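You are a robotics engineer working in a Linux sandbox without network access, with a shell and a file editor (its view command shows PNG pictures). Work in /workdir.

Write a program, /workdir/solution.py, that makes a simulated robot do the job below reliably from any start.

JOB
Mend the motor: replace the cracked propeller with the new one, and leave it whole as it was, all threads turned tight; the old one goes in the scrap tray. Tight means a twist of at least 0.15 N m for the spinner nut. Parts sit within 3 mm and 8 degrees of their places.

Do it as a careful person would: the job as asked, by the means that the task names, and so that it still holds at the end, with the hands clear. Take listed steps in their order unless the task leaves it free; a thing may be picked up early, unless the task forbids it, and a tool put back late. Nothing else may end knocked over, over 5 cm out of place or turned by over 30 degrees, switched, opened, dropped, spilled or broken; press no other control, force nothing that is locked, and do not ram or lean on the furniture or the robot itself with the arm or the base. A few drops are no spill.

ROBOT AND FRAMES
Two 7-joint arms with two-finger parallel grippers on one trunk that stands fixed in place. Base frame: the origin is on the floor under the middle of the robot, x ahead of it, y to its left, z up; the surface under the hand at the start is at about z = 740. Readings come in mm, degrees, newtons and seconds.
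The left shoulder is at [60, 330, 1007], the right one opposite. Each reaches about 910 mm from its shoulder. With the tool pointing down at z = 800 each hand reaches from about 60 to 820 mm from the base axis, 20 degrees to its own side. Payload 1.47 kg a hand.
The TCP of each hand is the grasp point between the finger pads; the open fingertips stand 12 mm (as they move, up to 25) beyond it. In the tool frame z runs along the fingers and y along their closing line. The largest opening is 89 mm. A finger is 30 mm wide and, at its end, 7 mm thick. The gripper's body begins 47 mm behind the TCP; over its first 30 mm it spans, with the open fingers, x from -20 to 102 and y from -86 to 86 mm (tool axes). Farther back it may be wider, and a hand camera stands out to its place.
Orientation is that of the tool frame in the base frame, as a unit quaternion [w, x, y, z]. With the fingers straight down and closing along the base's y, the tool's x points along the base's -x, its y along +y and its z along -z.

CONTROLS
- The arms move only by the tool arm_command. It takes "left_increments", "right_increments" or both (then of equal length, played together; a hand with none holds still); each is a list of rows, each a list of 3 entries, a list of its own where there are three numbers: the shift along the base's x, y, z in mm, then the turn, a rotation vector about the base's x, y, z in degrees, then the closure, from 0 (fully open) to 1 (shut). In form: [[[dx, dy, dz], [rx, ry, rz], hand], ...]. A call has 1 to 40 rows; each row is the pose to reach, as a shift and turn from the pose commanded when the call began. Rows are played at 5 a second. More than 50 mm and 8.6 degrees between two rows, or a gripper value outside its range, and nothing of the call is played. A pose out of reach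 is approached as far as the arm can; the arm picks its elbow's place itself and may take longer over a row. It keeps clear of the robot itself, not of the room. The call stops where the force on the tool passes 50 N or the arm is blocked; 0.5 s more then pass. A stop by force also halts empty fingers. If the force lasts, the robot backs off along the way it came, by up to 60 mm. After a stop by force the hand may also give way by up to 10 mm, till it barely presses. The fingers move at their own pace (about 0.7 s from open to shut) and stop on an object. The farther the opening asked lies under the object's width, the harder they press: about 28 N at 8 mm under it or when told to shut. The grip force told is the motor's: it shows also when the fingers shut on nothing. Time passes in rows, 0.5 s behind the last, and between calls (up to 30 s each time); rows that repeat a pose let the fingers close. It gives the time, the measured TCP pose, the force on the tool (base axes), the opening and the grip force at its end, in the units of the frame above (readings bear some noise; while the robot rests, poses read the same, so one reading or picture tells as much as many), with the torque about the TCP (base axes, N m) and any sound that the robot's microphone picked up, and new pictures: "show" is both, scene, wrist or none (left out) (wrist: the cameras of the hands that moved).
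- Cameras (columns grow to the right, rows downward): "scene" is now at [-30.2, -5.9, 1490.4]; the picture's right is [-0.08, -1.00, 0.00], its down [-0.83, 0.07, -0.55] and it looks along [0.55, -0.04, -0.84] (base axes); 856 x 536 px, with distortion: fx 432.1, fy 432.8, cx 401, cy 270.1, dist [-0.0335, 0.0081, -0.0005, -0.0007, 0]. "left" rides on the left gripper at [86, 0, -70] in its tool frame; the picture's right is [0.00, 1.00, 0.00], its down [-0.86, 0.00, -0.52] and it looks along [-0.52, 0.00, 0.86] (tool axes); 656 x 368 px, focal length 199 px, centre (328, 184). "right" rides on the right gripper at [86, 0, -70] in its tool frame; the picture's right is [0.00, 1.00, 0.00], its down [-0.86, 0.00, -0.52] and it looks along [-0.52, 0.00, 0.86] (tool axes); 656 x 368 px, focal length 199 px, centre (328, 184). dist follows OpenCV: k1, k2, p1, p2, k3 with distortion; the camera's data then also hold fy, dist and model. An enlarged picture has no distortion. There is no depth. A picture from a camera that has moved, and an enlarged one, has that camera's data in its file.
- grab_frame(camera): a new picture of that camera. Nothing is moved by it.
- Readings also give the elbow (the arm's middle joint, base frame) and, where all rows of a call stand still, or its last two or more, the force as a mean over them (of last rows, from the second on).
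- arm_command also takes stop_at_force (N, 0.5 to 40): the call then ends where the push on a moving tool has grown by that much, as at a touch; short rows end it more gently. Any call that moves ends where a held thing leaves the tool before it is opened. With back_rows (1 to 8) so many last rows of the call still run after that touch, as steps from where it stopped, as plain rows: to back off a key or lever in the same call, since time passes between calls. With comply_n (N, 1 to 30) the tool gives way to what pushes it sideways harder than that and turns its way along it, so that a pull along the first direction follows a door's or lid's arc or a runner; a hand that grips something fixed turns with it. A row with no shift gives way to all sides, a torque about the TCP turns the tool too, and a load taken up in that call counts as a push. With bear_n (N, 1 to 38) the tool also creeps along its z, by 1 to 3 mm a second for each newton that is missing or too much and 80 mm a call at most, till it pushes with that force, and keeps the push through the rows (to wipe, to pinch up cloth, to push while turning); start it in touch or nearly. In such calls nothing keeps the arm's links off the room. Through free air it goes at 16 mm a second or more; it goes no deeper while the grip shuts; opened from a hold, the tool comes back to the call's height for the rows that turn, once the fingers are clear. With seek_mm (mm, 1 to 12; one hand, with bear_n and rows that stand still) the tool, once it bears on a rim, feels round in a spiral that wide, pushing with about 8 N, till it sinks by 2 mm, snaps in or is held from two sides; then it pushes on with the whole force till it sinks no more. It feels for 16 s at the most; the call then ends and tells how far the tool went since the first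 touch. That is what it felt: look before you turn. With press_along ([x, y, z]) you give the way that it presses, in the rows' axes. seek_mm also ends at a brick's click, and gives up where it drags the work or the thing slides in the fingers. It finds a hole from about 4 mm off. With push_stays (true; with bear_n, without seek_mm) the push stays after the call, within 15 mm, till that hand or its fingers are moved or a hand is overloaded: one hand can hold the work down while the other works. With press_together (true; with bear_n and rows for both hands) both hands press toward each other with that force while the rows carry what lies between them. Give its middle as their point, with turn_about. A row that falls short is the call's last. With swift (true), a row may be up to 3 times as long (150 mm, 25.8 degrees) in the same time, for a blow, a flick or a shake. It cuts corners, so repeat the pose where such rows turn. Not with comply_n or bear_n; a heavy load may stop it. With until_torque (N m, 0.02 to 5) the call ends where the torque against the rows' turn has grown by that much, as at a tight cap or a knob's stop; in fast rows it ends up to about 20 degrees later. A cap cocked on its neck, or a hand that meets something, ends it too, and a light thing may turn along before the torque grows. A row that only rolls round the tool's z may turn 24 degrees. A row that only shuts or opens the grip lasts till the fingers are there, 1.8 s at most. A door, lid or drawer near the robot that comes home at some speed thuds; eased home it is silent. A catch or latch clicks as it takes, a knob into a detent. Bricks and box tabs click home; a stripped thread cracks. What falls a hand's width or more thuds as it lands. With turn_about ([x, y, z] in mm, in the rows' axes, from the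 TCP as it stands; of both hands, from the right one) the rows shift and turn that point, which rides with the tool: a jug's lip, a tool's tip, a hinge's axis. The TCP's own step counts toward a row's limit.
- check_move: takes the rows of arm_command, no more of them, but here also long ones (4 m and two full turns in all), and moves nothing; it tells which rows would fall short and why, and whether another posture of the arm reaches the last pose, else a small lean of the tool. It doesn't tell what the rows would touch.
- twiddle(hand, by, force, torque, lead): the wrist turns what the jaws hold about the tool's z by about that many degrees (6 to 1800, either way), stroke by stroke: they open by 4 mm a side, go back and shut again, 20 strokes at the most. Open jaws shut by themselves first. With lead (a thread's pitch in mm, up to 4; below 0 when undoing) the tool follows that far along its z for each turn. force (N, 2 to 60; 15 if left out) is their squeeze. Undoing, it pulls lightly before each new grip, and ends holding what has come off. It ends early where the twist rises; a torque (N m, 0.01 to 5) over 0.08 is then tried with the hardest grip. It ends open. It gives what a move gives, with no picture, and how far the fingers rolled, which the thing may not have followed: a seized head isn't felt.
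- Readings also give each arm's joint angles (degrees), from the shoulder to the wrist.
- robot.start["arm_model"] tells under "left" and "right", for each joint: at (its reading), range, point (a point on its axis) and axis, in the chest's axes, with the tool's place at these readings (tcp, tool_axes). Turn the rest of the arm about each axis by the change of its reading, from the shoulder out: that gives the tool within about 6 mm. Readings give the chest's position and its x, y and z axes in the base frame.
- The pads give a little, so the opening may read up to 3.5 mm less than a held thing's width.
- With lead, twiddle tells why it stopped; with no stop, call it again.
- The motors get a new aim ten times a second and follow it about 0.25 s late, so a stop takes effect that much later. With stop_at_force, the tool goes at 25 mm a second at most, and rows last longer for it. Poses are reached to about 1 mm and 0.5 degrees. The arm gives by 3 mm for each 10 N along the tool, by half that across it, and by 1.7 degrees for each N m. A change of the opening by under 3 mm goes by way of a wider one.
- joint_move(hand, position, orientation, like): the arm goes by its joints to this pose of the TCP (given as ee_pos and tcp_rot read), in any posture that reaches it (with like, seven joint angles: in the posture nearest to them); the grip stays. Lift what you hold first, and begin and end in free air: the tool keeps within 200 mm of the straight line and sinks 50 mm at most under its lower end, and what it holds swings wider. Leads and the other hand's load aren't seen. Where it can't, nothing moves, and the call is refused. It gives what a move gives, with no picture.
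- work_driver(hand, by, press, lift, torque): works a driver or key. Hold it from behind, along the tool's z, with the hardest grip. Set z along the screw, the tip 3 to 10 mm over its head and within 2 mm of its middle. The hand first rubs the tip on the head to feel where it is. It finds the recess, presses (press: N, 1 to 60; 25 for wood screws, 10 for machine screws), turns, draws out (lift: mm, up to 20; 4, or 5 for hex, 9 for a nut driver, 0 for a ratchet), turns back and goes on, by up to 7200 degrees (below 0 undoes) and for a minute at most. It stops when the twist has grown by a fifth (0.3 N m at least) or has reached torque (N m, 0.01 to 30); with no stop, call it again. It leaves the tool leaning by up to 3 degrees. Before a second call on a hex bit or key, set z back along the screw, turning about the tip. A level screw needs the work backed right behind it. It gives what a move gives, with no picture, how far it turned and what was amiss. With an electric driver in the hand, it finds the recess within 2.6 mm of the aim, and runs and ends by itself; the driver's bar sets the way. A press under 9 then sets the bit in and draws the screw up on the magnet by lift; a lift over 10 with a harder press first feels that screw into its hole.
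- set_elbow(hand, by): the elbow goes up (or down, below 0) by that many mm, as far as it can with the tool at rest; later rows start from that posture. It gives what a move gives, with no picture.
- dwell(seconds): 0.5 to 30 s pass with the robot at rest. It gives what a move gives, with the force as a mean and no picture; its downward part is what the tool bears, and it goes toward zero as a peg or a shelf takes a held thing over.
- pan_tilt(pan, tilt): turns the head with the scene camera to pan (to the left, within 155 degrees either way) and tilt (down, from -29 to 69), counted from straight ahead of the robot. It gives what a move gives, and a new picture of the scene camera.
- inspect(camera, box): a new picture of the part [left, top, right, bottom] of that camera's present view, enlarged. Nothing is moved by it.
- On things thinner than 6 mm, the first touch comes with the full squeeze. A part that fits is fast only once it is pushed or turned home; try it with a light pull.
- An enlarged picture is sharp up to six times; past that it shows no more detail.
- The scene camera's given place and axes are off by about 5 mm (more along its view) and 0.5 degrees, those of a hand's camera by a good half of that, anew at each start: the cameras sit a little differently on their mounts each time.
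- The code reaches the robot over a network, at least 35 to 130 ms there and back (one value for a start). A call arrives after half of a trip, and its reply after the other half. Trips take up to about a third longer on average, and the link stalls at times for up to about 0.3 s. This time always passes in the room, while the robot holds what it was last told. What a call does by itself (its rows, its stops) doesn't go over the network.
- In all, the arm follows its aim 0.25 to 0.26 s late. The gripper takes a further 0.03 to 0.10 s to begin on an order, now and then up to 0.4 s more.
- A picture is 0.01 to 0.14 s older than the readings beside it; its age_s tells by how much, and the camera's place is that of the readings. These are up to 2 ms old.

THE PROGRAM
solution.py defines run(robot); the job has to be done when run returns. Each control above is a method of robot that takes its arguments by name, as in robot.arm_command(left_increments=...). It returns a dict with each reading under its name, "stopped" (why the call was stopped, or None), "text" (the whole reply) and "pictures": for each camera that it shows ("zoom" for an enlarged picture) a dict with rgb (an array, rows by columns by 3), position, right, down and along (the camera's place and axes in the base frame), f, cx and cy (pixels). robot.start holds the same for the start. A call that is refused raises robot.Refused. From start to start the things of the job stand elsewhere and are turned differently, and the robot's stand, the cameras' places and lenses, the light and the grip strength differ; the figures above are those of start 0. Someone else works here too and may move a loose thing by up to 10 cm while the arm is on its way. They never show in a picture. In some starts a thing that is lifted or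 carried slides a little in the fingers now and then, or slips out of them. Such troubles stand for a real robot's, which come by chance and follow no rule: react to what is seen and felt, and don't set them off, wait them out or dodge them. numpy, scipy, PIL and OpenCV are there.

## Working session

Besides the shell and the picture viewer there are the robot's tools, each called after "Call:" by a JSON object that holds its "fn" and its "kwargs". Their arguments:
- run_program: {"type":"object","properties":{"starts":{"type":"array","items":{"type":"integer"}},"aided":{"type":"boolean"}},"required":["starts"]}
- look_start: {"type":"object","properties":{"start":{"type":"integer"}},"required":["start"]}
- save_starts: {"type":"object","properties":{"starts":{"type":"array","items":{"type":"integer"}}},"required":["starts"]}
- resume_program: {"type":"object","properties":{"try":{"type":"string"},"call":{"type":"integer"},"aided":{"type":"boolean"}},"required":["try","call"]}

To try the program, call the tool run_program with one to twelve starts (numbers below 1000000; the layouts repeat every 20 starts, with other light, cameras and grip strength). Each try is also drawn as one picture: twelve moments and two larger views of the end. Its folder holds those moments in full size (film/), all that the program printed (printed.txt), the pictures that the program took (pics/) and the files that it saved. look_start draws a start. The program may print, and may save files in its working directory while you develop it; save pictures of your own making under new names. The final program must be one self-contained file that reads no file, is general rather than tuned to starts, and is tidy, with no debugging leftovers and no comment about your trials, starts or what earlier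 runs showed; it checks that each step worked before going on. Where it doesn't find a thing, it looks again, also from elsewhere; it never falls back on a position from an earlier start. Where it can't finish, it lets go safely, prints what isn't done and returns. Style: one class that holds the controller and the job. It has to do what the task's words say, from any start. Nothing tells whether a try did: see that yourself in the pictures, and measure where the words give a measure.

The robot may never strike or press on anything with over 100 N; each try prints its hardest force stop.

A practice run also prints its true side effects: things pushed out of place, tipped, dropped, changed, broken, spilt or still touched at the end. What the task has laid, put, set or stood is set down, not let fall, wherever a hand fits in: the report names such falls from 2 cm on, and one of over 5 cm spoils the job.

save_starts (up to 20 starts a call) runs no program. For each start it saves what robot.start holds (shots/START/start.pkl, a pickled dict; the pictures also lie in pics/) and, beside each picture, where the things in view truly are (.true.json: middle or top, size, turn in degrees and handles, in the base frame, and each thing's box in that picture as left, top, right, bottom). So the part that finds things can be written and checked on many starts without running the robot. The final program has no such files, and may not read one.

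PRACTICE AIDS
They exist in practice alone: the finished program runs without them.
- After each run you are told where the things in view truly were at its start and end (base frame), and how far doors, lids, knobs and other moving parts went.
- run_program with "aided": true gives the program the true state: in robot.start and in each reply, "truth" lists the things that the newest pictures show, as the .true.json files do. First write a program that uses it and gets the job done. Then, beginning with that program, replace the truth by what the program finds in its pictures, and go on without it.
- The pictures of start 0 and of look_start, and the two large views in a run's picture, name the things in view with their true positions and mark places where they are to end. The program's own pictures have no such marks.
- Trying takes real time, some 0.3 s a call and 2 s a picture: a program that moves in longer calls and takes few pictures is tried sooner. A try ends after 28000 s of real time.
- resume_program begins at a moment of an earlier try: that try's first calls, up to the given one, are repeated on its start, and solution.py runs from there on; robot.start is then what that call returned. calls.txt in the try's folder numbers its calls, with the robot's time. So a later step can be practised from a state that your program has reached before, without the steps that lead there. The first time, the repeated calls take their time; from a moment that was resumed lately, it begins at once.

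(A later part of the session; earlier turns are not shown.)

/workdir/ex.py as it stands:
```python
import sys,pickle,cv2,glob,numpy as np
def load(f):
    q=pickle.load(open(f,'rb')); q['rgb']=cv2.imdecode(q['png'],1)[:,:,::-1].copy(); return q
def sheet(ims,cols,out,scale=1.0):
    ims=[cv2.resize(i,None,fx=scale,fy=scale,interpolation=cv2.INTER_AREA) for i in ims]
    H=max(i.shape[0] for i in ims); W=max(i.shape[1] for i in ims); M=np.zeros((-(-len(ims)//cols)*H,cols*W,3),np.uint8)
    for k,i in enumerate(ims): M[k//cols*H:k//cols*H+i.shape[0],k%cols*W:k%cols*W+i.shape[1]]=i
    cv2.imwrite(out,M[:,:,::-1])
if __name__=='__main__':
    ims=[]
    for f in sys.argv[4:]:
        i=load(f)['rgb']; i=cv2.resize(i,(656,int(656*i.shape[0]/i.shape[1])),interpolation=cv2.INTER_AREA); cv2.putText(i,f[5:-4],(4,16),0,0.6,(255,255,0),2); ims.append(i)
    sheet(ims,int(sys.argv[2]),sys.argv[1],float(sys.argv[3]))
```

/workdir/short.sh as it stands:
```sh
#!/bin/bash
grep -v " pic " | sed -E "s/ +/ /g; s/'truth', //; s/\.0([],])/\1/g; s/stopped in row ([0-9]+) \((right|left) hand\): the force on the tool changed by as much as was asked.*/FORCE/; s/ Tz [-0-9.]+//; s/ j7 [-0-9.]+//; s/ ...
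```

Call:
{"fn": "run_program", "kwargs": {"starts": [262,263,264,265,266,267,270,272,273,274,275,276], "aided": true}}

```text
start 262: the program ran to its end; ended at 743 s after 266 calls; force stops 0; side effects: none; picture: runs/028_start262/film.png
truly, at the start (base frame, mm): new propeller middle [495.0, 245.0, 746.0], turned 21.0 degrees; spinner nut middle [465.0, 80.0, 822.0], turned -90.0 degrees; cracked propeller middle [465.0, 80.0, 800.0], turned -90.0 degrees; scrap top [435.0, -95.0, 744.0], turned -90.0 degrees; scrap tray middle [435.0, -95.0, 752.0], turned -90.0 degrees; plywood rib middle [480.0, -259.0, 763.0], turned -90.0 degrees; plywood rib middle [480.0, -285.0, 763.0], turned -90.0 degrees; end rib middle [480.0, -311.0, 763.0], turned -90.0 degrees; servo wheel middle [435.0, 450.0, 745.0], turned -90.0 degrees; plywood rib middle [480.0, -337.0, 763.0], turned -90.0 degrees; gear cover middle [520.0, 435.0, 751.0], turned -90.0 degrees; plywood rib middle [480.0, -363.0, 763.0], turned -90.0 degrees; leaflet middle [764.0, 20.0, 873.0], turned -104.0 degrees; plywood rib middle [480.0, -389.0, 763.0], turned -90.0 degrees; end rib middle [480.0, -415.0, 763.0], turned -90.0 degrees; plywood rib middle [480.0, -441.0, 763.0], turned -90.0 degrees
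truly, at the end (base frame, mm): new propeller middle [465.0, 80.0, 800.0], turned 90.0 degrees; spinner nut middle [465.0, 80.0, 822.0], turned -138.0 degrees; cracked propeller middle [437.0, -95.0, 750.0], turned 0.0 degrees; scrap top [436.0, -96.0, 744.0], turned -90.0 degrees; plywood rib middle [480.0, -441.0, 763.0], turned -90.0 degrees; servo wheel middle [435.0, 450.0, 745.0], turned -90.0 degrees; end rib middle [480.0, -415.0, 763.0], turned -90.0 degrees; plywood rib middle [480.0, -389.0, 763.0], turned -90.0 degrees; gear cover middle [520.0, 435.0, 751.0], turned -90.0 degrees; plywood rib middle [480.0, -363.0, 763.0], turned -90.0 degrees; plywood rib middle [480.0, -337.0, 763.0], turned -90.0 degrees
Setback: the cracked propeller slipped out of the fingers
Setback: the cracked propeller slipped out of the fingers
The motor is mended.

start 263: the program ran to its end; ended at 768 s after 273 calls; force stops 0; side effects: none; picture: runs/028_start263/film.png
truly, at the start (base frame, mm): new propeller middle [636.0, 132.0, 746.0], turned -94.0 degrees; spinner nut middle [515.0, -20.0, 822.0], turned -90.0 degrees; cracked propeller middle [515.0, -20.0, 800.0], turned -90.0 degrees; scrap top [485.0, -195.0, 744.0], turned -90.0 degrees; scrap tray middle [485.0, -195.0, 752.0], turned -90.0 degrees; plywood rib middle [530.0, -359.0, 763.0], turned -90.0 degrees; plywood rib middle [530.0, -385.0, 763.0], turned -90.0 degrees; servo wheel middle [485.0, 350.0, 745.0], turned -90.0 degrees; end rib middle [530.0, -411.0, 763.0], turned -90.0 degrees
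truly, at the end (base frame, mm): new propeller middle [514.0, -20.0, 800.0], turned -92.0 degrees; spinner nut middle [515.0, -20.0, 822.0], turned -124.0 degrees; cracked propeller middle [483.0, -195.0, 750.0], turned -178.0 degrees; scrap top [485.0, -195.0, 744.0], turned -90.0 degrees; plywood rib middle [530.0, -541.0, 763.0], turned -90.0 degrees; end rib middle [530.0, -515.0, 763.0], turned -90.0 degrees; plywood rib middle [530.0, -489.0, 763.0], turned -90.0 degrees; plywood rib middle [530.0, -463.0, 763.0], turned -90.0 degrees; plywood rib middle [530.0, -437.0, 763.0], turned -90.0 degrees; end rib middle [530.0, -411.0, 763.0], turned -90.0 degrees; plywood rib middle [530.0, -385.0, 763.0], turned -90.0 degrees
Setback: the new propeller slipped out of the fingers
Setback: the new propeller slipped out of the fingers
The motor is mended.

start 264: the program ran to its end; ended at 682 s after 221 calls; force stops 0; side effects: none; picture: runs/028_start264/film.png
truly, at the start (base frame, mm): new propeller middle [538.0, 166.0, 746.0], turned 159.0 degrees; spinner nut middle [515.0, -70.0, 822.0], turned -90.0 degrees; cracked propeller middle [515.0, -70.0, 800.0], turned -90.0 degrees; scrap top [485.0, -245.0, 744.0], turned -90.0 degrees; scrap tray middle [485.0, -245.0, 752.0], turned -90.0 degrees; plywood rib middle [530.0, -409.0, 763.0], turned -90.0 degrees; servo wheel middle [485.0, 300.0, 745.0], turned -90.0 degrees; plywood rib middle [530.0, -435.0, 763.0], turned -90.0 degrees; gear cover middle [570.0, 285.0, 751.0], turned -90.0 degrees; end rib middle [530.0, -461.0, 763.0], turned -90.0 degrees; plywood rib middle [530.0, -487.0, 763.0], turned -90.0 degrees; plywood rib middle [530.0, -513.0, 763.0], turned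 -90.0 degrees
truly, at the end (base frame, mm): new propeller middle [516.0, -70.0, 800.0], turned 89.0 degrees; spinner nut middle [515.0, -70.0, 822.0], turned -10.0 degrees; cracked propeller middle [479.0, -240.0, 750.0], turned -177.0 degrees; scrap top [485.0, -245.0, 744.0], turned -90.0 degrees; plywood rib middle [530.0, -591.0, 763.0], turned -90.0 degrees; end rib middle [530.0, -565.0, 763.0], turned -90.0 degrees; plywood rib middle [530.0, -539.0, 763.0], turned -90.0 degrees; plywood rib middle [530.0, -513.0, 763.0], turned -90.0 degrees; plywood rib middle [530.0, -487.0, 763.0], turned -90.0 degrees; end rib middle [530.0, -461.0, 763.0], turned -90.0 degrees; plywood rib middle [530.0, -435.0, 763.0], turned -90.0 degrees; plywood rib middle [530.0, -409.0, 763.0], turned -90.0 degrees
Setback: the cracked propeller slipped out of the fingers
The motor is mended.

start 265: the program ran to its end; ended at 2276 s after 992 calls; force stops 0; side effects: none; picture: runs/028_start265/film.png
truly, at the start (base frame, mm): new propeller middle [368.0, 100.0, 746.0], turned 1.0 degrees; spinner nut middle [465.0, -20.0, 822.0], turned -90.0 degrees; cracked propeller middle [465.0, -20.0, 800.0], turned -90.0 degrees; scrap top [435.0, -195.0, 744.0], turned -90.0 degrees; scrap tray middle [435.0, -195.0, 752.0], turned -90.0 degrees; plywood rib middle [480.0, -359.0, 763.0], turned -90.0 degrees; servo wheel middle [435.0, 350.0, 745.0], turned -90.0 degrees; plywood rib middle [480.0, -385.0, 763.0], turned -90.0 degrees; gear cover middle [520.0, 335.0, 751.0], turned -90.0 degrees; end rib middle [480.0, -411.0, 763.0], turned -90.0 degrees
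truly, at the end (base frame, mm): new propeller middle [388.0, 6.0, 751.0], turned -102.0 degrees; spinner nut middle [367.0, -19.0, 755.0], turned -160.0 degrees; cracked propeller middle [443.0, -191.0, 750.0], turned -179.0 degrees; scrap top [435.0, -195.0, 744.0], turned -90.0 degrees; plywood rib middle [480.0, -541.0, 763.0], turned -90.0 degrees; end rib middle [480.0, -515.0, 763.0], turned -90.0 degrees; plywood rib middle [480.0, -489.0, 763.0], turned -90.0 degrees; plywood rib middle [480.0, -463.0, 763.0], turned -90.0 degrees; plywood rib middle [480.0, -437.0, 763.0], turned -90.0 degrees; end rib middle [480.0, -411.0, 763.0], turned -90.0 degrees; plywood rib middle [480.0, -385.0, 763.0], turned -90.0 degrees; plywood rib middle [480.0, -359.0, 763.0], turned -90.0 degrees; servo wheel middle [435.0, 350.0, 745.0], turned -90.0 degrees
Setback: the cracked propeller slipped out of the fingers
Setback: the new propeller slipped out of the fingers
Setback: the new propeller is not found
Setback: the new propeller is not found
Setback: the new propeller is not found
Setback: the new propeller is not found
Setback: the new propeller is not found
Setback: the new propeller is not found
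Setback: the new propeller is not found
Not done: fitting the new propeller; screwing the nut on tight

start 266: the program ran to its end; ended at 745 s after 282 calls; force stops 0; side effects: none; picture: runs/028_start266/film.png
truly, at the start (base frame, mm): new propeller middle [565.0, 208.0, 746.0], turned 146.0 degrees; spinner nut middle [515.0, 30.0, 822.0], turned -90.0 degrees; cracked propeller middle [515.0, 30.0, 800.0], turned -90.0 degrees; scrap top [485.0, -145.0, 744.0], turned -90.0 degrees; scrap tray middle [485.0, -145.0, 752.0], turned -90.0 degrees; plywood rib middle [530.0, -309.0, 763.0], turned -90.0 degrees; plywood rib middle [530.0, -335.0, 763.0], turned -90.0 degrees; servo wheel middle [485.0, 400.0, 745.0], turned -90.0 degrees; end rib middle [530.0, -361.0, 763.0], turned -90.0 degrees; gear cover middle [570.0, 385.0, 751.0], turned -90.0 degrees; plywood rib middle [530.0, -387.0, 763.0], turned -90.0 degrees; plywood rib middle [530.0, -413.0, 763.0], turned -90.0 degrees; plywood rib middle [530.0, -439.0, 763.0], turned -90.0 degrees; end rib middle [530.0, -465.0, 763.0], turned -90.0 degrees; plywood rib middle [530.0, -491.0, 763.0], turned -90.0 degrees
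truly, at the end (base frame, mm): new propeller middle [515.0, 31.0, 800.0], turned 90.0 degrees; spinner nut middle [515.0, 30.0, 822.0], turned -140.0 degrees; cracked propeller middle [494.0, -121.0, 750.0], turned 176.0 degrees; scrap top [487.0, -148.0, 744.0], turned -90.0 degrees; plywood rib middle [530.0, -491.0, 763.0], turned -90.0 degrees; end rib middle [530.0, -465.0, 763.0], turned -90.0 degrees; plywood rib middle [530.0, -439.0, 763.0], turned -90.0 degrees; plywood rib middle [530.0, -413.0, 763.0], turned -90.0 degrees; servo wheel middle [485.0, 400.0, 745.0], turned -90.0 degrees; plywood rib middle [530.0, -387.0, 763.0], turned -90.0 degrees
Setback: the cracked propeller slipped out of the fingers
Setback: the cracked propeller slipped out of the fingers
The cracked propeller fell into the tray, and lies where the fingers do not get at it.
The motor is mended.

start 267: the program ran to its end; ended at 697 s after 230 calls; force stops 0; side effects: none; picture: runs/028_start267/film.png
truly, at the start (base frame, mm): new propeller middle [483.0, -37.0, 746.0], turned -86.0 degrees; spinner nut middle [415.0, -20.0, 822.0], turned -90.0 degrees; cracked propeller middle [415.0, -20.0, 800.0], turned -90.0 degrees; scrap top [385.0, -195.0, 744.0], turned -90.0 degrees; plywood rib middle [430.0, -359.0, 763.0], turned -90.0 degrees; plywood rib middle [430.0, -385.0, 763.0], turned -90.0 degrees; end rib middle [430.0, -411.0, 763.0], turned -90.0 degrees; plywood rib middle [430.0, -437.0, 763.0], turned -90.0 degrees; plywood rib middle [430.0, -463.0, 763.0], turned -90.0 degrees; scrap tray middle [385.0, -195.0, 752.0], turned -90.0 degrees; leaflet middle [623.0, -69.0, 873.0], turned -91.0 degrees; plywood rib middle [430.0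, -489.0, 763.0], turned -90.0 degrees; end rib middle [430.0, -515.0, 763.0], turned -90.0 degrees; plywood rib middle [430.0, -541.0, 763.0], turned -90.0 degrees; gear cover middle [470.0, 335.0, 751.0], turned -90.0 degrees; servo wheel middle [385.0, 350.0, 745.0], turned -90.0 degrees
truly, at the end (base frame, mm): new propeller middle [414.0, -20.0, 800.0], turned -90.0 degrees; spinner nut middle [415.0, -20.0, 822.0], turned -82.0 degrees; cracked propeller middle [394.0, -192.0, 750.0], turned -175.0 degrees; scrap top [385.0, -195.0, 744.0], turned -90.0 degrees; plywood rib middle [430.0, -541.0, 763.0], turned -90.0 degrees; end rib middle [430.0, -515.0, 763.0], turned -90.0 degrees; plywood rib middle [430.0, -489.0, 763.0], turned -90.0 degrees; plywood rib middle [430.0, -463.0, 763.0], turned -90.0 degrees; plywood rib middle [430.0, -437.0, 763.0], turned -90.0 degrees; end rib middle [430.0, -411.0, 763.0], turned -90.0 degrees; plywood rib middle [430.0, -385.0, 763.0], turned -90.0 degrees; plywood rib middle [430.0, -359.0, 763.0], turned -90.0 degrees; servo wheel middle [385.0, 350.0, 745.0], turned -90.0 degrees; leaflet middle [664.0, 470.0, 873.0], turned -90.0 degrees
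Setback: the nut slipped out of the fingers
Setback: the cracked propeller slipped out of the fingers
Setback: the cracked propeller slipped out of the fingers
The motor is mended.

start 270: the program ran to its end; ended at 896 s after 388 calls; force stops 0; side effects: th old was dropped, not set down; picture: runs/028_start270/film.png
truly, at the start (base frame, mm): new propeller middle [323.0, 150.0, 746.0], turned -149.0 degrees; spinner nut middle [415.0, -20.0, 822.0], turned -90.0 degrees; cracked propeller middle [415.0, -20.0, 800.0], turned -90.0 degrees; scrap top [385.0, -195.0, 744.0], turned -90.0 degrees; scrap tray middle [385.0, -195.0, 752.0], turned -90.0 degrees; servo wheel middle [385.0, 350.0, 745.0], turned -90.0 degrees; gear cover middle [470.0, 335.0, 751.0], turned -90.0 degrees; plywood rib middle [430.0, -359.0, 763.0], turned -90.0 degrees; plywood rib middle [430.0, -385.0, 763.0], turned -90.0 degrees; end rib middle [430.0, -411.0, 763.0], turned -90.0 degrees; plywood rib middle [430.0, -437.0, 763.0], turned -90.0 degrees; plywood rib middle [430.0, -463.0, 763.0], turned -90.0 degrees
truly, at the end (base frame, mm): new propeller middle [415.0, -19.0, 800.0], turned 90.0 degrees; spinner nut middle [415.0, -20.0, 822.0], turned -7.0 degrees; cracked propeller middle [414.0, -167.0, 750.0], turned -173.0 degrees; scrap top [407.0, -193.0, 744.0], turned -90.0 degrees; plywood rib middle [430.0, -541.0, 763.0], turned -90.0 degrees; end rib middle [430.0, -515.0, 763.0], turned -90.0 degrees; plywood rib middle [430.0, -489.0, 763.0], turned -90.0 degrees; plywood rib middle [430.0, -463.0, 763.0], turned -90.0 degrees; plywood rib middle [430.0, -437.0, 763.0], turned -90.0 degrees; end rib middle [430.0, -411.0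, 763.0], turned -90.0 degrees; plywood rib middle [430.0, -385.0, 763.0], turned -90.0 degrees; plywood rib middle [430.0, -359.0, 763.0], turned -90.0 degrees; servo wheel middle [385.0, 350.0, 745.0], turned -90.0 degrees; leaflet middle [664.0, 470.0, 873.0], turned -90.0 degrees
Setback: the nut slipped out of the fingers
Setback: the cracked propeller slipped out of the fingers
The cracked propeller fell into the tray, and lies where the fingers do not get at it.
Setback: the new propeller slipped out of the fingers
Setback: the new propeller slipped out of the fingers
Setback: the new propeller slipped out of the fingers
While letting go: it found no way there; nothing moved
Setback: the new propeller slipped out of the fingers
The motor is mended.

start 272: the program ran to its end; ended at 1095 s after 502 calls; force stops 0; side effects: none; picture: runs/028_start272/film.png
truly, at the start (base frame, mm): new propeller middle [390.0, 128.0, 746.0], turned -174.0 degrees; spinner nut middle [415.0, -70.0, 822.0], turned -90.0 degrees; cracked propeller middle [415.0, -70.0, 800.0], turned -90.0 degrees; scrap top [385.0, -245.0, 744.0], turned -90.0 degrees; scrap tray middle [385.0, -245.0, 752.0], turned -90.0 degrees; plywood rib middle [430.0, -409.0, 763.0], turned -90.0 degrees; plywood rib middle [430.0, -435.0, 763.0], turned -90.0 degrees; end rib middle [430.0, -461.0, 763.0], turned -90.0 degrees; gear cover middle [470.0, 285.0, 751.0], turned -90.0 degrees; servo wheel middle [385.0, 300.0, 745.0], turned -90.0 degrees; plywood rib middle [430.0, -487.0, 763.0], turned -90.0 degrees; plywood rib middle [430.0, -513.0, 763.0], turned -90.0 degrees; plywood rib middle [430.0, -539.0, 763.0], turned -90.0 degrees
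truly, at the end (base frame, mm): new propeller middle [415.0, -70.0, 800.0], turned -90.0 degrees; spinner nut middle [415.0, -70.0, 822.0], turned -61.0 degrees; cracked propeller middle [390.0, -242.0, 750.0], turned -178.0 degrees; scrap top [385.0, -245.0, 744.0], turned -90.0 degrees; plywood rib middle [430.0, -591.0, 763.0], turned -90.0 degrees; end rib middle [430.0, -565.0, 763.0], turned -90.0 degrees; plywood rib middle [430.0, -539.0, 763.0], turned -90.0 degrees; plywood rib middle [430.0, -513.0, 763.0], turned -90.0 degrees; plywood rib middle [430.0, -487.0, 763.0], turned -90.0 degrees; end rib middle [430.0, -461.0, 763.0], turned -90.0 degrees; plywood rib middle [430.0, -435.0, 763.0], turned -90.0 degrees; plywood rib middle [430.0, -409.0, 763.0], turned -90.0 degrees
Setback: the nut slipped out of the fingers
Setback: the cracked propeller slipped out of the fingers
Setback: the cracked propeller slipped out of the fingers
Setback: the new propeller slipped out of the fingers
Setback: the new propeller slipped out of the fingers
Setback: the new propeller slipped out of the fingers
Setback: the new propeller could not be picked up
Setback: the new propeller sits askew in the fingers
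Setback: the new propeller slipped out of the fingers
The motor is mended.

start 273: the program ran to its end; ended at 587 s after 169 calls; force stops 0; side effects: none; picture: runs/028_start273/film.png
truly, at the start (base frame, mm): new propeller middle [440.0, -163.0, 746.0], turned 177.0 degrees; spinner nut middle [415.0, -70.0, 822.0], turned -90.0 degrees; cracked propeller middle [415.0, -70.0, 800.0], turned -90.0 degrees; scrap top [385.0, -245.0, 744.0], turned -90.0 degrees; plywood rib middle [430.0, -409.0, 763.0], turned -90.0 degrees; scrap tray middle [385.0, -245.0, 752.0], turned -90.0 degrees; leaflet middle [666.0, -92.0, 873.0], turned -89.0 degrees; plywood rib middle [430.0, -435.0, 763.0], turned -90.0 degrees; end rib middle [430.0, -461.0, 763.0], turned -90.0 degrees; plywood rib middle [430.0, -487.0, 763.0], turned -90.0 degrees; plywood rib middle [430.0, -513.0, 763.0], turned -90.0 degrees; gear cover middle [470.0, 285.0, 751.0], turned -90.0 degrees; plywood rib middle [430.0, -539.0, 763.0], turned -90.0 degrees; servo wheel middle [385.0, 300.0, 745.0], turned -90.0 degrees; end rib middle [430.0, -565.0, 763.0], turned -90.0 degrees; plywood rib middle [430.0, -591.0, 763.0], turned -90.0 degrees
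truly, at the end (base frame, mm): new propeller middle [415.0, -70.0, 800.0], turned 90.0 degrees; spinner nut middle [415.0, -70.0, 822.0], turned -109.0 degrees; cracked propeller middle [393.0, -241.0, 750.0], turned -178.0 degrees; scrap top [385.0, -245.0, 744.0], turned -90.0 degrees; plywood rib middle [430.0, -591.0, 763.0], turned -90.0 degrees; end rib middle [430.0, -565.0, 763.0], turned -90.0 degrees; plywood rib middle [430.0, -539.0, 763.0], turned -90.0 degrees; plywood rib middle [430.0, -513.0, 763.0], turned -90.0 degrees; plywood rib middle [430.0, -487.0, 763.0], turned -90.0 degrees; end rib middle [430.0, -461.0, 763.0], turned -90.0 degrees; plywood rib middle [430.0, -435.0, 763.0], turned -90.0 degrees; plywood rib middle [430.0, -409.0, 763.0], turned -90.0 degrees
The motor is mended.

start 274: the program ran to its end; ended at 651 s after 212 calls; force stops 0; side effects: none; picture: runs/028_start274/film.png
truly, at the start (base frame, mm): new propeller middle [371.0, -32.0, 746.0], turned 84.0 degrees; spinner nut middle [515.0, -70.0, 822.0], turned -90.0 degrees; cracked propeller middle [515.0, -70.0, 800.0], turned -90.0 degrees; scrap top [485.0, -245.0, 744.0], turned -90.0 degrees; scrap tray middle [485.0, -245.0, 752.0], turned -90.0 degrees; servo wheel middle [485.0, 300.0, 745.0], turned -90.0 degrees; plywood rib middle [530.0, -409.0, 763.0], turned -90.0 degrees; plywood rib middle [530.0, -435.0, 763.0], turned -90.0 degrees; gear cover middle [570.0, 285.0, 751.0], turned -90.0 degrees; end rib middle [530.0, -461.0, 763.0], turned -90.0 degrees; plywood rib middle [530.0, -487.0, 763.0], turned -90.0 degrees
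truly, at the end (base frame, mm): new propeller middle [515.0, -70.0, 800.0], turned 90.0 degrees; spinner nut middle [515.0, -70.0, 822.0], turned -125.0 degrees; cracked propeller middle [489.0, -243.0, 750.0], turned -178.0 degrees; scrap top [485.0, -245.0, 744.0], turned -90.0 degrees; plywood rib middle [530.0, -591.0, 763.0], turned -90.0 degrees; end rib middle [530.0, -565.0, 763.0], turned -90.0 degrees; plywood rib middle [530.0, -539.0, 763.0], turned -90.0 degrees; plywood rib middle [530.0, -513.0, 763.0], turned -90.0 degrees; plywood rib middle [530.0, -487.0, 763.0], turned -90.0 degrees; end rib middle [530.0, -461.0, 763.0], turned -90.0 degrees; plywood rib middle [530.0, -435.0, 763.0], turned -90.0 degrees; plywood rib middle [530.0, -409.0, 763.0], turned -90.0 degrees
Setback: the cracked propeller slipped out of the fingers
Setback: the new propeller slipped out of the fingers
The motor is mended.

start 275: the program ran to its end; ended at 865 s after 353 calls; force stops 0; side effects: none; picture: runs/028_start275/film.png
truly, at the start (base frame, mm): new propeller middle [349.0, 61.0, 746.0], turned 47.0 degrees; spinner nut middle [415.0, -120.0, 822.0], turned -90.0 degrees; cracked propeller middle [415.0, -120.0, 800.0], turned -90.0 degrees; scrap top [385.0, -295.0, 744.0], turned -90.0 degrees; plywood rib middle [430.0, -459.0, 763.0], turned -90.0 degrees; plywood rib middle [430.0, -485.0, 763.0], turned -90.0 degrees; end rib middle [430.0, -511.0, 763.0], turned -90.0 degrees; scrap tray middle [385.0, -295.0, 752.0], turned -90.0 degrees; plywood rib middle [430.0, -537.0, 763.0], turned -90.0 degrees; plywood rib middle [430.0, -563.0, 763.0], turned -90.0 degrees; plywood rib middle [430.0, -589.0, 763.0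], turned -90.0 degrees; leaflet middle [637.0, -187.0, 873.0], turned -95.0 degrees; end rib middle [430.0, -615.0, 763.0], turned -90.0 degrees; plywood rib middle [430.0, -641.0, 763.0], turned -90.0 degrees; gear cover middle [470.0, 235.0, 751.0], turned -90.0 degrees; servo wheel middle [385.0, 250.0, 745.0], turned -90.0 degrees
truly, at the end (base frame, mm): new propeller middle [414.0, -120.0, 800.0], turned 90.0 degrees; spinner nut middle [415.0, -120.0, 822.0], turned 41.0 degrees; cracked propeller middle [388.0, -289.0, 750.0], turned 177.0 degrees; scrap top [385.0, -295.0, 744.0], turned -90.0 degrees; plywood rib middle [430.0, -589.0, 763.0], turned -90.0 degrees; plywood rib middle [430.0, -563.0, 763.0], turned -90.0 degrees; end rib middle [430.0, -615.0, 763.0], turned -90.0 degrees; plywood rib middle [430.0, -537.0, 763.0], turned -90.0 degrees; plywood rib middle [430.0, -641.0, 763.0], turned -90.0 degrees; end rib middle [430.0, -511.0, 763.0], turned -90.0 degrees; plywood rib middle [430.0, -485.0, 763.0], turned -90.0 degrees; plywood rib middle [430.0, -459.0, 763.0], turned -90.0 degrees
Setback: the cracked propeller slipped out of the fingers
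Setback: the cracked propeller slipped out of the fingers
Setback: the new propeller slipped out of the fingers
Setback: the new propeller slipped out of the fingers
The motor is mended.

start 276: the program ran to its end; ended at 1044 s after 654 calls; force stops 0; side effects: none; picture: runs/028_start276/film.png
truly, at the start (base frame, mm): new propeller middle [304.0, 197.0, 746.0], turned -161.0 degrees; spinner nut middle [415.0, 30.0, 822.0], turned -90.0 degrees; cracked propeller middle [415.0, 30.0, 800.0], turned -90.0 degrees; scrap top [323.0, 17.0, 744.0], turned 177.0 degrees; leaflet middle [576.0, -15.0, 873.0], turned -90.0 degrees; gear cover middle [470.0, 385.0, 751.0], turned -90.0 degrees; servo wheel middle [385.0, 400.0, 745.0], turned -90.0 degrees; plywood rib middle [430.0, -309.0, 763.0], turned -90.0 degrees; plywood rib middle [430.0, -335.0, 763.0], turned -90.0 degrees; end rib middle [430.0, -361.0, 763.0], turned -90.0 degrees; scrap tray middle [323.0, 17.0, 752.0], turned 177.0 degrees; plywood rib middle [430.0, -387.0, 763.0], turned -90.0 degrees; plywood rib middle [430.0, -413.0, 763.0], turned -90.0 degrees; leaflet middle [663.0, 520.0, 873.0], turned -90.0 degrees; plywood rib middle [430.0, -439.0, 763.0], turned -90.0 degrees; end rib middle [430.0, -465.0, 763.0], turned -90.0 degrees
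truly, at the end (base frame, mm): new propeller middle [398.0, 78.0, 759.0], turned -109.0 degrees; spinner nut middle [415.0, 170.0, 755.0], turned 110.0 degrees; cracked propeller middle [329.0, 16.0, 750.0], turned -94.0 degrees; scrap top [325.0, 15.0, 744.0], turned 177.0 degrees; plywood rib middle [430.0, -491.0, 763.0], turned -90.0 degrees; end rib middle [430.0, -465.0, 763.0], turned -90.0 degrees; plywood rib middle [430.0, -439.0, 763.0], turned -90.0 degrees; plywood rib middle [430.0, -413.0, 763.0], turned -90.0 degrees; plywood rib middle [430.0, -387.0, 763.0], turned -90.0 degrees; servo wheel middle [385.0, 400.0, 745.0], turned -90.0 degrees; end rib middle [430.0, -361.0, 763.0], turned -90.0 degrees; gear cover middle [470.0, 385.0, 751.0], turned -90.0 degrees; plywood rib middle [430.0, -335.0, 763.0], turned -90.0 degrees; leaflet middle [663.0, 520.0, 873.0], turned -90.0 degrees; plywood rib middle [430.0, -309.0, 763.0], turned -90.0 degrees
Setback: the new propeller slipped out of the fingers
Setback: the new propeller could not be picked up
Setback: the new propeller could not be picked up
Setback: the new propeller could not be picked up
Setback: the new propeller could not be picked up
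Setback: the new propeller could not be picked up
Setback: the new propeller could not be picked up
Setback: the new propeller could not be picked up
Not done: fitting the new propeller; screwing the nut on tight
```

```bash
cd /workdir && echo == 265; grep -n "DROP" runs/028_start265/log.txt; awk '/DROP new/{f=1} f' runs/028_start265/log.txt | grep -E "SEE|PRINT" | ./short.sh 150 | head -24; echo == 276;  awk '/DROP new/{f=1} f' runs/028_start276/log.txt | ./short.sh 150 | head -75
```

```text
== 265
74:DROP cracked propeller [ 438.4 -191.8  862.7] axis [465. -20.]
152:DROP new propeller [432.1  19.9 864.2] axis [465. -20.]
PRINT Setback: the new propeller slipped out of the fingers
 SEE match new propeller None 0.50 ([388, 6, 751], -102, 95) 
 SEE match new propeller None 0.50 ([388, 6, 751], -102, 95) 
 SEE match new propeller None 0.50 ([388, 6, 751], -102, 95) 
 SEE match new propeller None 0.50 ([388, 6, 751], -102, 95) 
 SEE match new propeller None 0.50 ([388, 6, 751], -102, 95) 
 SEE match new propeller None 0.50 ([388, 6, 751], -102, 95) 
 SEE match new propeller [395.6 8.4 745.8 80. ] 0.52 ([388, 6, 751], -102, 95) ERR [ 7.6 2.4 -5.2] 2.0
 SEE match new propeller None 0.50 ([388, 6, 751], -102, 95) 
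 SEE match new propeller None 0.50 ([388, 6, 751], -102, 95) 
 SEE match new propeller None 0.50 ([388, 6, 751], -102, 95) 
 SEE match new propeller None 0.50 ([388, 6, 751], -102, 95) 
 SEE match new propeller None 0.50 ([388, 6, 751], -102, 95) 
 SEE match new propeller [392.8 5.6 745.8 76. ] 0.52 ([388, 6, 751], -102, 95) ERR [ 4.8 -0.4 -5.2] -2.0
 SEE match new propeller None 0.50 ([388, 6, 751], -102, 95) 
 SEE match new propeller None 0.50 ([388, 6, 751], -102, 95) 
 SEE match new propeller None 0.50 ([388, 6, 751], -102, 95) 
 SEE match new propeller None 0.50 ([388, 6, 751], -102, 95) 
 SEE match new propeller None 0.50 ([388, 6, 751], -102, 95) 
 SEE match new propeller [392.8 5.6 745.8 76. ] 0.52 ([388, 6, 751], -102, 95) ERR [ 4.8 -0.4 -5.2] -2.0
 SEE match new propeller None 0.50 ([388, 6, 751], -102, 95) 
 SEE match new propeller None 0.50 ([388, 6, 751], -102, 95) 
 SEE match new propeller None 0.50 ([388, 6, 751], -102, 95) 
 SEE match new propeller None 0.50 ([388, 6, 751], -102, 95) 
== 276
DROP new propeller [377. 86.2 864. ] axis [415. 30.]
PRINT Setback: the new propeller slipped out of the fingers
#91 mv l 321.3 [377. 86.2 864. ] y66.7 [-0.1 0.1] F [-0.5, 0.4, -0.4] o 40.0 0.1 
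#92 mv l 322.1 [376.7 86.3 884.6] y66.7 [-0.1 0.2] F [-0.4, 0, 0.5] o 40.0 0.1 
#93 mv l 324.0 [ 378.2 86.1 1110.3] y66.6 [ 0. -0.2] F [0.2, 1.1, -0.4] o 40.0 0.1 
#94 joint_move l 326.7 [ 330. 579.7 1110.2] y129.8 [0.1 0. ] F [0, -1.2, 0.4] o 40.0 0.1 
#95 mv l 330.8 [415.9 29.3 964.8] y90.2 [0. 0.2] F [0.3, 1.1, -0.5] o 34.0 0.1 
#96 mv l 333.3 [414.6 31.7 881. ] y90.3 [-0.2 0.1] F [-0.8, 0.2, 0.3] o 34.0 0.0 
 SEE match new propeller None 0.50 ([396, 76, 759], -108, 14) 
#98 mv l 335.0 [415.7 32.4 964.1] y90.3 [-0.2 0.1] F [0.7, 0.2, 1.4] o 34.0 0.1 
#99 mv l 339.6 [377.8 85.5 967.6] y247.0 [ 0.1 -0.1] F [-0.3, 0.8, -0.6] o 31.1 0.1 
#100 mv l 341.4 [377.7 82.5 886.7] y246.7 [ 0.1 -0.1] F [0.5, 0.1, -0.1] o 31.1 0.1 
 SEE match new propeller [395. 71.2 745.9 72. ] 0.78 ([396, 76, 759], -108, 14) ERR [ -1. -4.8 -13.1] 0.0
#102 mv l 344.1 [394.9 70.5 885.6] y252.0 [-0.1 -0.1] F [0.4, 0.1, 0.4] o 31.1 0.0 
 SEE match new propeller [395. 71.2 745.9 72. ] 0.79 ([396, 76, 759], -108, 14) ERR [ -1. -4.8 -13.1] 0.0
#104 mv l 346.0 [394. 73.1 870.2] y252.0 [-0.1 -0.1] F [-0.3, 0.1, 0.2] o 31.1 0.0 
#105 mv {sf: 5} l 348.8 [396.3 73.4 817.7] y252.0 [-0.1 -0.1] F [0.3, -0.2, -0.3] o 31.1 0.0 
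#106 mv l 349.9 [396.2 73.3 817.8] y252.0 [-0.1 -0.1] F [-0.5, -0.4, -0.3] o 31.1 0.0 
 SEE hub new propeller [399.46 81.26 765.9 72. ] 0.64 ([396, 76, 759], -108, 14) ERR [3.5 5.3 6.9] 0.0
#108 mv l 350.8 [400.7 82.8 817. ] y252.0 [-0.1 -0.1] F [-0.2, -1.3, -0.7] o 31.1 0.0 
#109 mv {sf: 5} l 352.2 [399.7 82.3 802.2] y252.0 [-0.1 -0.1] F [-0.2, 0.8, 0.6] o 31.1 0.0 
#110 mv l 353.3 [399.6 82.1 802.3] y252.0 [-0.1 -0.1] F [0.7, -1.5, -0.3] o 31.1 0.0 
 SEE hub new propeller [397.15 74.09 755.9 72. ] 0.64 ([396, 76, 759], -108, 14) ERR [ 1.1 -1.9 -3.1] 0.0
#112 mv l 354.4 [397.6 74.7 801.7] y252.0 [-0.1 -0.1] F [-0.8, -0.6, 0.7] o 31.1 0.1 
#113 mv {sf: 5} l 356.0 [396.8 74.2 789.5] y252.0 [-0.1 -0.1] F [-0.8, 0.3, 1.2] o 31.4 0.0 ["FORCE
#114 mv l 357.2 [394.7 75.5 886.5] y252.0 [ 0.2 -0.1] F [0.7, -0.4, 0.8] o 30.8 0.1 
#115 mv l 358.5 [393.8 72.8 885.2] y252.0 [ 0.1 -0.1] F [-0.1, -0.4, -0.5] o 34.7 0.0 
 SEE match new propeller [396.5 74.2 745.9 72. ] 0.79 ([396, 76, 759], -108, 14) ERR [ 0.5 -1.8 -13.1] 0.0
#117 mv l 360.6 [395.8 74.6 868.5] y252.0 [ 0. -0.2] F [0.7, 0.6, -0.5] o 34.7 0.1 
#118 mv {sf: 5} l 363.3 [397.2 73.3 818.4] y252.0 [ 0. -0.2] F [-0.5, -0.6, -0.1] o 34.7 0.0 
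#119 mv l 364.5 [397.3 73.6 818.5] y252.0 [ 0.1 -0.1] F [-0.7, -0.7, 0] o 34.7 0.1 
 SEE hub new propeller [399.89 81.34 765.9 72. ] 0.65 ([396, 76, 759], -108, 14) ERR [3.9 5.3 6.9] 0.0
#121 mv l 365.4 [399.5 81.7 818.4] y252.0 [ 0. -0.2] F [0.2, 0, -0.8] o 34.7 0.0 
#122 mv {sf: 5} l 366.8 [399.2 81.4 803. ] y252.0 [-0.1 0.4] F [-0.1, -0.9, 0] o 34.7 0.0 
#123 mv l 367.9 [399.1 81.3 803.1] y252.0 [-0.1 0.4] F [0.1, -0.3, -0.7] o 34.7 0.0 
 SEE hub new propeller [397.47 73.78 755.9 72. ] 0.62 ([396, 76, 759], -108, 14) ERR [ 1.5 -2.2 -3.1] 0.0
#125 mv l 369.0 [397.1 73.1 803.1] y251.9 [0.1 0.1] F [0.3, 0, 0] o 34.7 0.1 
#126 mv {sf: 5} l 370.7 [397.6 73.5 789.5] y251.9 [0. 0.] F [-1.3, -0.3, 0.9] o 35.3 0.3 ["FORCE
#127 mv l 371.8 [398.9 75.5 884.5] y251.9 [0.2 0.1] F [-0.6, -0.4, 0.5] o 34.8 0.0 
#128 mv l 373.2 [397.6 74.3 884.7] y251.9 [0.2 0.1] F [-1.2, 0.1, 0] o 38.9 0.1 
 SEE match new propeller [395. 71.2 745.9 72. ] 0.79 ([396, 76, 759], -108, 14) ERR [ -1. -4.8 -13.1] 0.0
#130 mv l 375.7 [395.3 72. 884.8] y251.9 [0.2 0.1] F [-0.1, -0.3, -0.5] o 30.8 0.1 
 SEE match new propeller [395. 72.7 745.9 72. ] 0.79 ([396, 76, 759], -108, 14) ERR [ -1. -3.3 -13.1] 0.0
#132 mv l 377.9 [395.4 72.8 870.6] y252.4 [-0.3 -0. ] F [-1.1, 0.5, -0.3] o 30.8 0.0 
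#133 mv {sf: 5} l 380.6 [395.2 71.7 817.1] y252.4 [-0.3 -0. ] F [0.3, 0.4, 0.2] o 30.8 0.0 
#134 mv l 381.8 [395.2 71.8 817.1] y252.4 [-0.4 -0.1] F [-0.5, 0.4, 0.1] o 30.8 0.1 
 SEE hub new propeller [399.56 81.17 765.9 72. ] 0.66 ([396, 76, 759], -108, 14) ERR [3.6 5.2 6.9] 0.0
#136 mv l 382.7 [398.5 81.9 816.5] y252.0 [0. 0.] F [-0.3, 0.3, 0.7] o 30.8 0.0 
#137 mv {sf: 5} l 384.0 [398.3 82.7 802.4] y252.0 [-0. 0.2] F [-1.1, -1, -0.2] o 30.8 0.0 
#138 mv l 385.2 [398.2 82.7 802.5] y252.0 [-0. 0.2] F [-0.2, 0.1, 0.9] o 30.8 0.2 
 SEE hub new propeller [399.81 82.17 765.9 72. ] 0.61 ([396, 76, 759], -108, 14) ERR [3.8 6.2 6.9] 0.0
#140 mv l 386.3 [400.3 82.3 802.6] y252.0 [-0. 0.2] F [0.9, -0.8, -0.1] o 30.8 0.0 
#141 mv {sf: 5} l 388.0 [399.4 81.3 789.7] y252.0 [0. 0.] F [0.3, 0.7, 1.9] o 31.4 0.6 ["FORCE
#142 mv l 389.3 [398.4 80.5 884. ] y252.0 [0.2 0. ] F [0.2, -0.2, 0.1] o 30.7 0.1 
#143 mv l 390.6 [394.8 71.2 884. ] y252.0 [0.1 0.1] F [0.7, 0.8, 0.2] o 34.4 0.0 
 SEE match new propeller [396.5 74.2 745.9 72. ] 0.79 ([396, 76, 759], -108, 14) ERR [ 0.5 -1.8 -13.1] 0.0
#145 mv l 392.7 [396.7 74. 869.6] y252.0 [-0. 0.2] F [-0.4, -0.4, -0.4] o 34.4 0.1 
#146 mv {sf: 5} l 395.4 [397.1 75. 819. ] y252.0 [-0. 0.2] F [0.1, -0.4, 0.2] o 34.4 0.1 
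#147 mv l 396.6 [397.1 74.8 819.3] y252.0 [0.1 0.1] F [-0.4, -0.1, 0.1] o 34.4 0.1 
 SEE hub new propeller [399.57 81.43 765.9 72. ] 0.66 ([396, 76, 759], -108, 14) ERR [3.6 5.4 6.9] 0.0
#149 mv l 397.5 [399.9 82.2 819. ] y252.0 [0. 0.] F [0.8, 0.1, 0.9] o 34.4 0.1 
#150 mv {sf: 5} l 398.8 [401.1 82.9 801.9] y252.0 [-0. 0.2] F [-0.2, 0.1, 0.9] o 34.4 0.1 
#151 mv l 400.0 [401.2 83. 802.1] y252.0 [0.1 0.1] F [-0.4, 0.1, 0] o 34.4 0.1 
 SEE hub new propeller [397.65 74.22 755.9 72. ] 0.66 ([396, 76, 759], -108, 14) ERR [ 1.7 -1.8 -3.1] 0.0
#153 mv l 401.1 [398.5 75.1 801.3] y252.0 [0.1 0.1] F [-0.9, 0.8, -0.5] o 34.4 0.1 
#154 mv {sf: 5} l 402.6 [397.1 73.8 789.6] y252.0 [-0. 0.2] F [1.2, 0, 0.7] o 34.4 0.0 ["FORCE
#155 mv l 403.8 [397.6 74. 885.1] y252.2 [0.3 0.1] F [0, 0.6, 0.3] o 34.4 0.0 
#156 mv l 405.1 [396.5 73.6 885.1] y252.0 [0.2 0. ] F [0.8, 1.6, 0.4] o 38.8 0.1 
 SEE match new propeller [395. 72.7 745.9 72. ] 0.79 ([396, 76, 759], -108, 14) ERR [ -1. -3.3 -13.1] 0.0
#158 mv l 407.7 [395. 72.5 885. ] y252.0 [-0.1 -0.3] F [1.4, 0.7, -0.2] o 30.9 0.0 
 SEE match new propeller [395. 72.7 745.9 72. ] 0.80 ([396, 76, 759], -108, 14) ERR [ -1. -3.3 -13.1] 0.0
#160 mv l 409.8 [394.3 73.3 868.9] y252.0 [-0.2 -0.4] F [-0.8, 0.2, 0.4] o 30.9 0.0 
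#161 mv {sf: 5} l 412.5 [395.1 73. 816.2] y252.2 [-0.1 -0.3] F [-0.8, 0.6, -0.5] o 30.9 0.0 
#162 mv l 413.6 [395. 72.9 816.4] y252.0 [-0.1 -0.3] F [0.3, 0.1, 0.6] o 30.9 0.1 
 SEE hub new propeller [399.64 81.45 765.9 72. ] 0.63 ([396, 76, 759], -108, 14) ERR [3.6 5.4 6.9] 0.0
```

```bash
cd /workdir && ls runs/028_start276/*.pkl | sed -n '22,26p'; ls runs/028_start265/*.pkl | sed -n '22,30p'; grep -n "pic" runs/028_start276/log.txt | sed -n '18,24p'; grep -n "pic" runs/028_start265/log.txt | sed -n '22,30p'
```

```text
runs/028_start276/d022_fit_new_propeller.pkl
runs/028_start276/d023_fit_new_propeller.pkl
runs/028_start276/d024_fit_new_propeller.pkl
runs/028_start276/d025_fit_new_propeller.pkl
runs/028_start276/d026_fit_new_propeller.pkl
runs/028_start265/d022_fit_new_propeller.pkl
runs/028_start265/d023_fit_new_propeller.pkl
runs/028_start265/d024_fit_new_propeller.pkl
runs/028_start265/d025_fit_new_propeller.pkl
runs/028_start265/d026_fit_new_propeller.pkl
runs/028_start265/d027_fit_new_propeller_scene.pkl
runs/028_start265/d028_fit_new_propeller.pkl
runs/028_start265/d029_fit_new_propeller.pkl
runs/028_start265/d030_fit_new_propeller.pkl
125:  pic 18 left (368, 656) 199.0
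130:  pic 19 left (368, 656) 813.5
135:  pic 20 left (368, 656) 704.0
141:  pic 21 left (368, 656) 199.0
146:  pic 22 left (368, 656) 804.5
151:  pic 23 left (368, 656) 697.3
157:  pic 24 left (368, 656) 199.0
165:  pic 22 right (368, 656) 199.0
168:  pic 23 right (368, 656) 199.0
172:  pic 24 right (368, 656) 199.0
177:  pic 25 right (368, 656) 199.0
181:  pic 26 right (368, 656) 199.0
185:  pic 27 scene (536, 856) 396.6
189:  pic 28 right (368, 656) 199.0
192:  pic 29 right (368, 656) 199.0
196:  pic 30 right (368, 656) 199.0
```

```bash
cd /workdir && python3 ex.py tmp/a.png 2 1 runs/028_start276/d018* runs/028_start276/d019* runs/028_start265/d023* runs/028_start265/d024*
```

```text
(no output)
```

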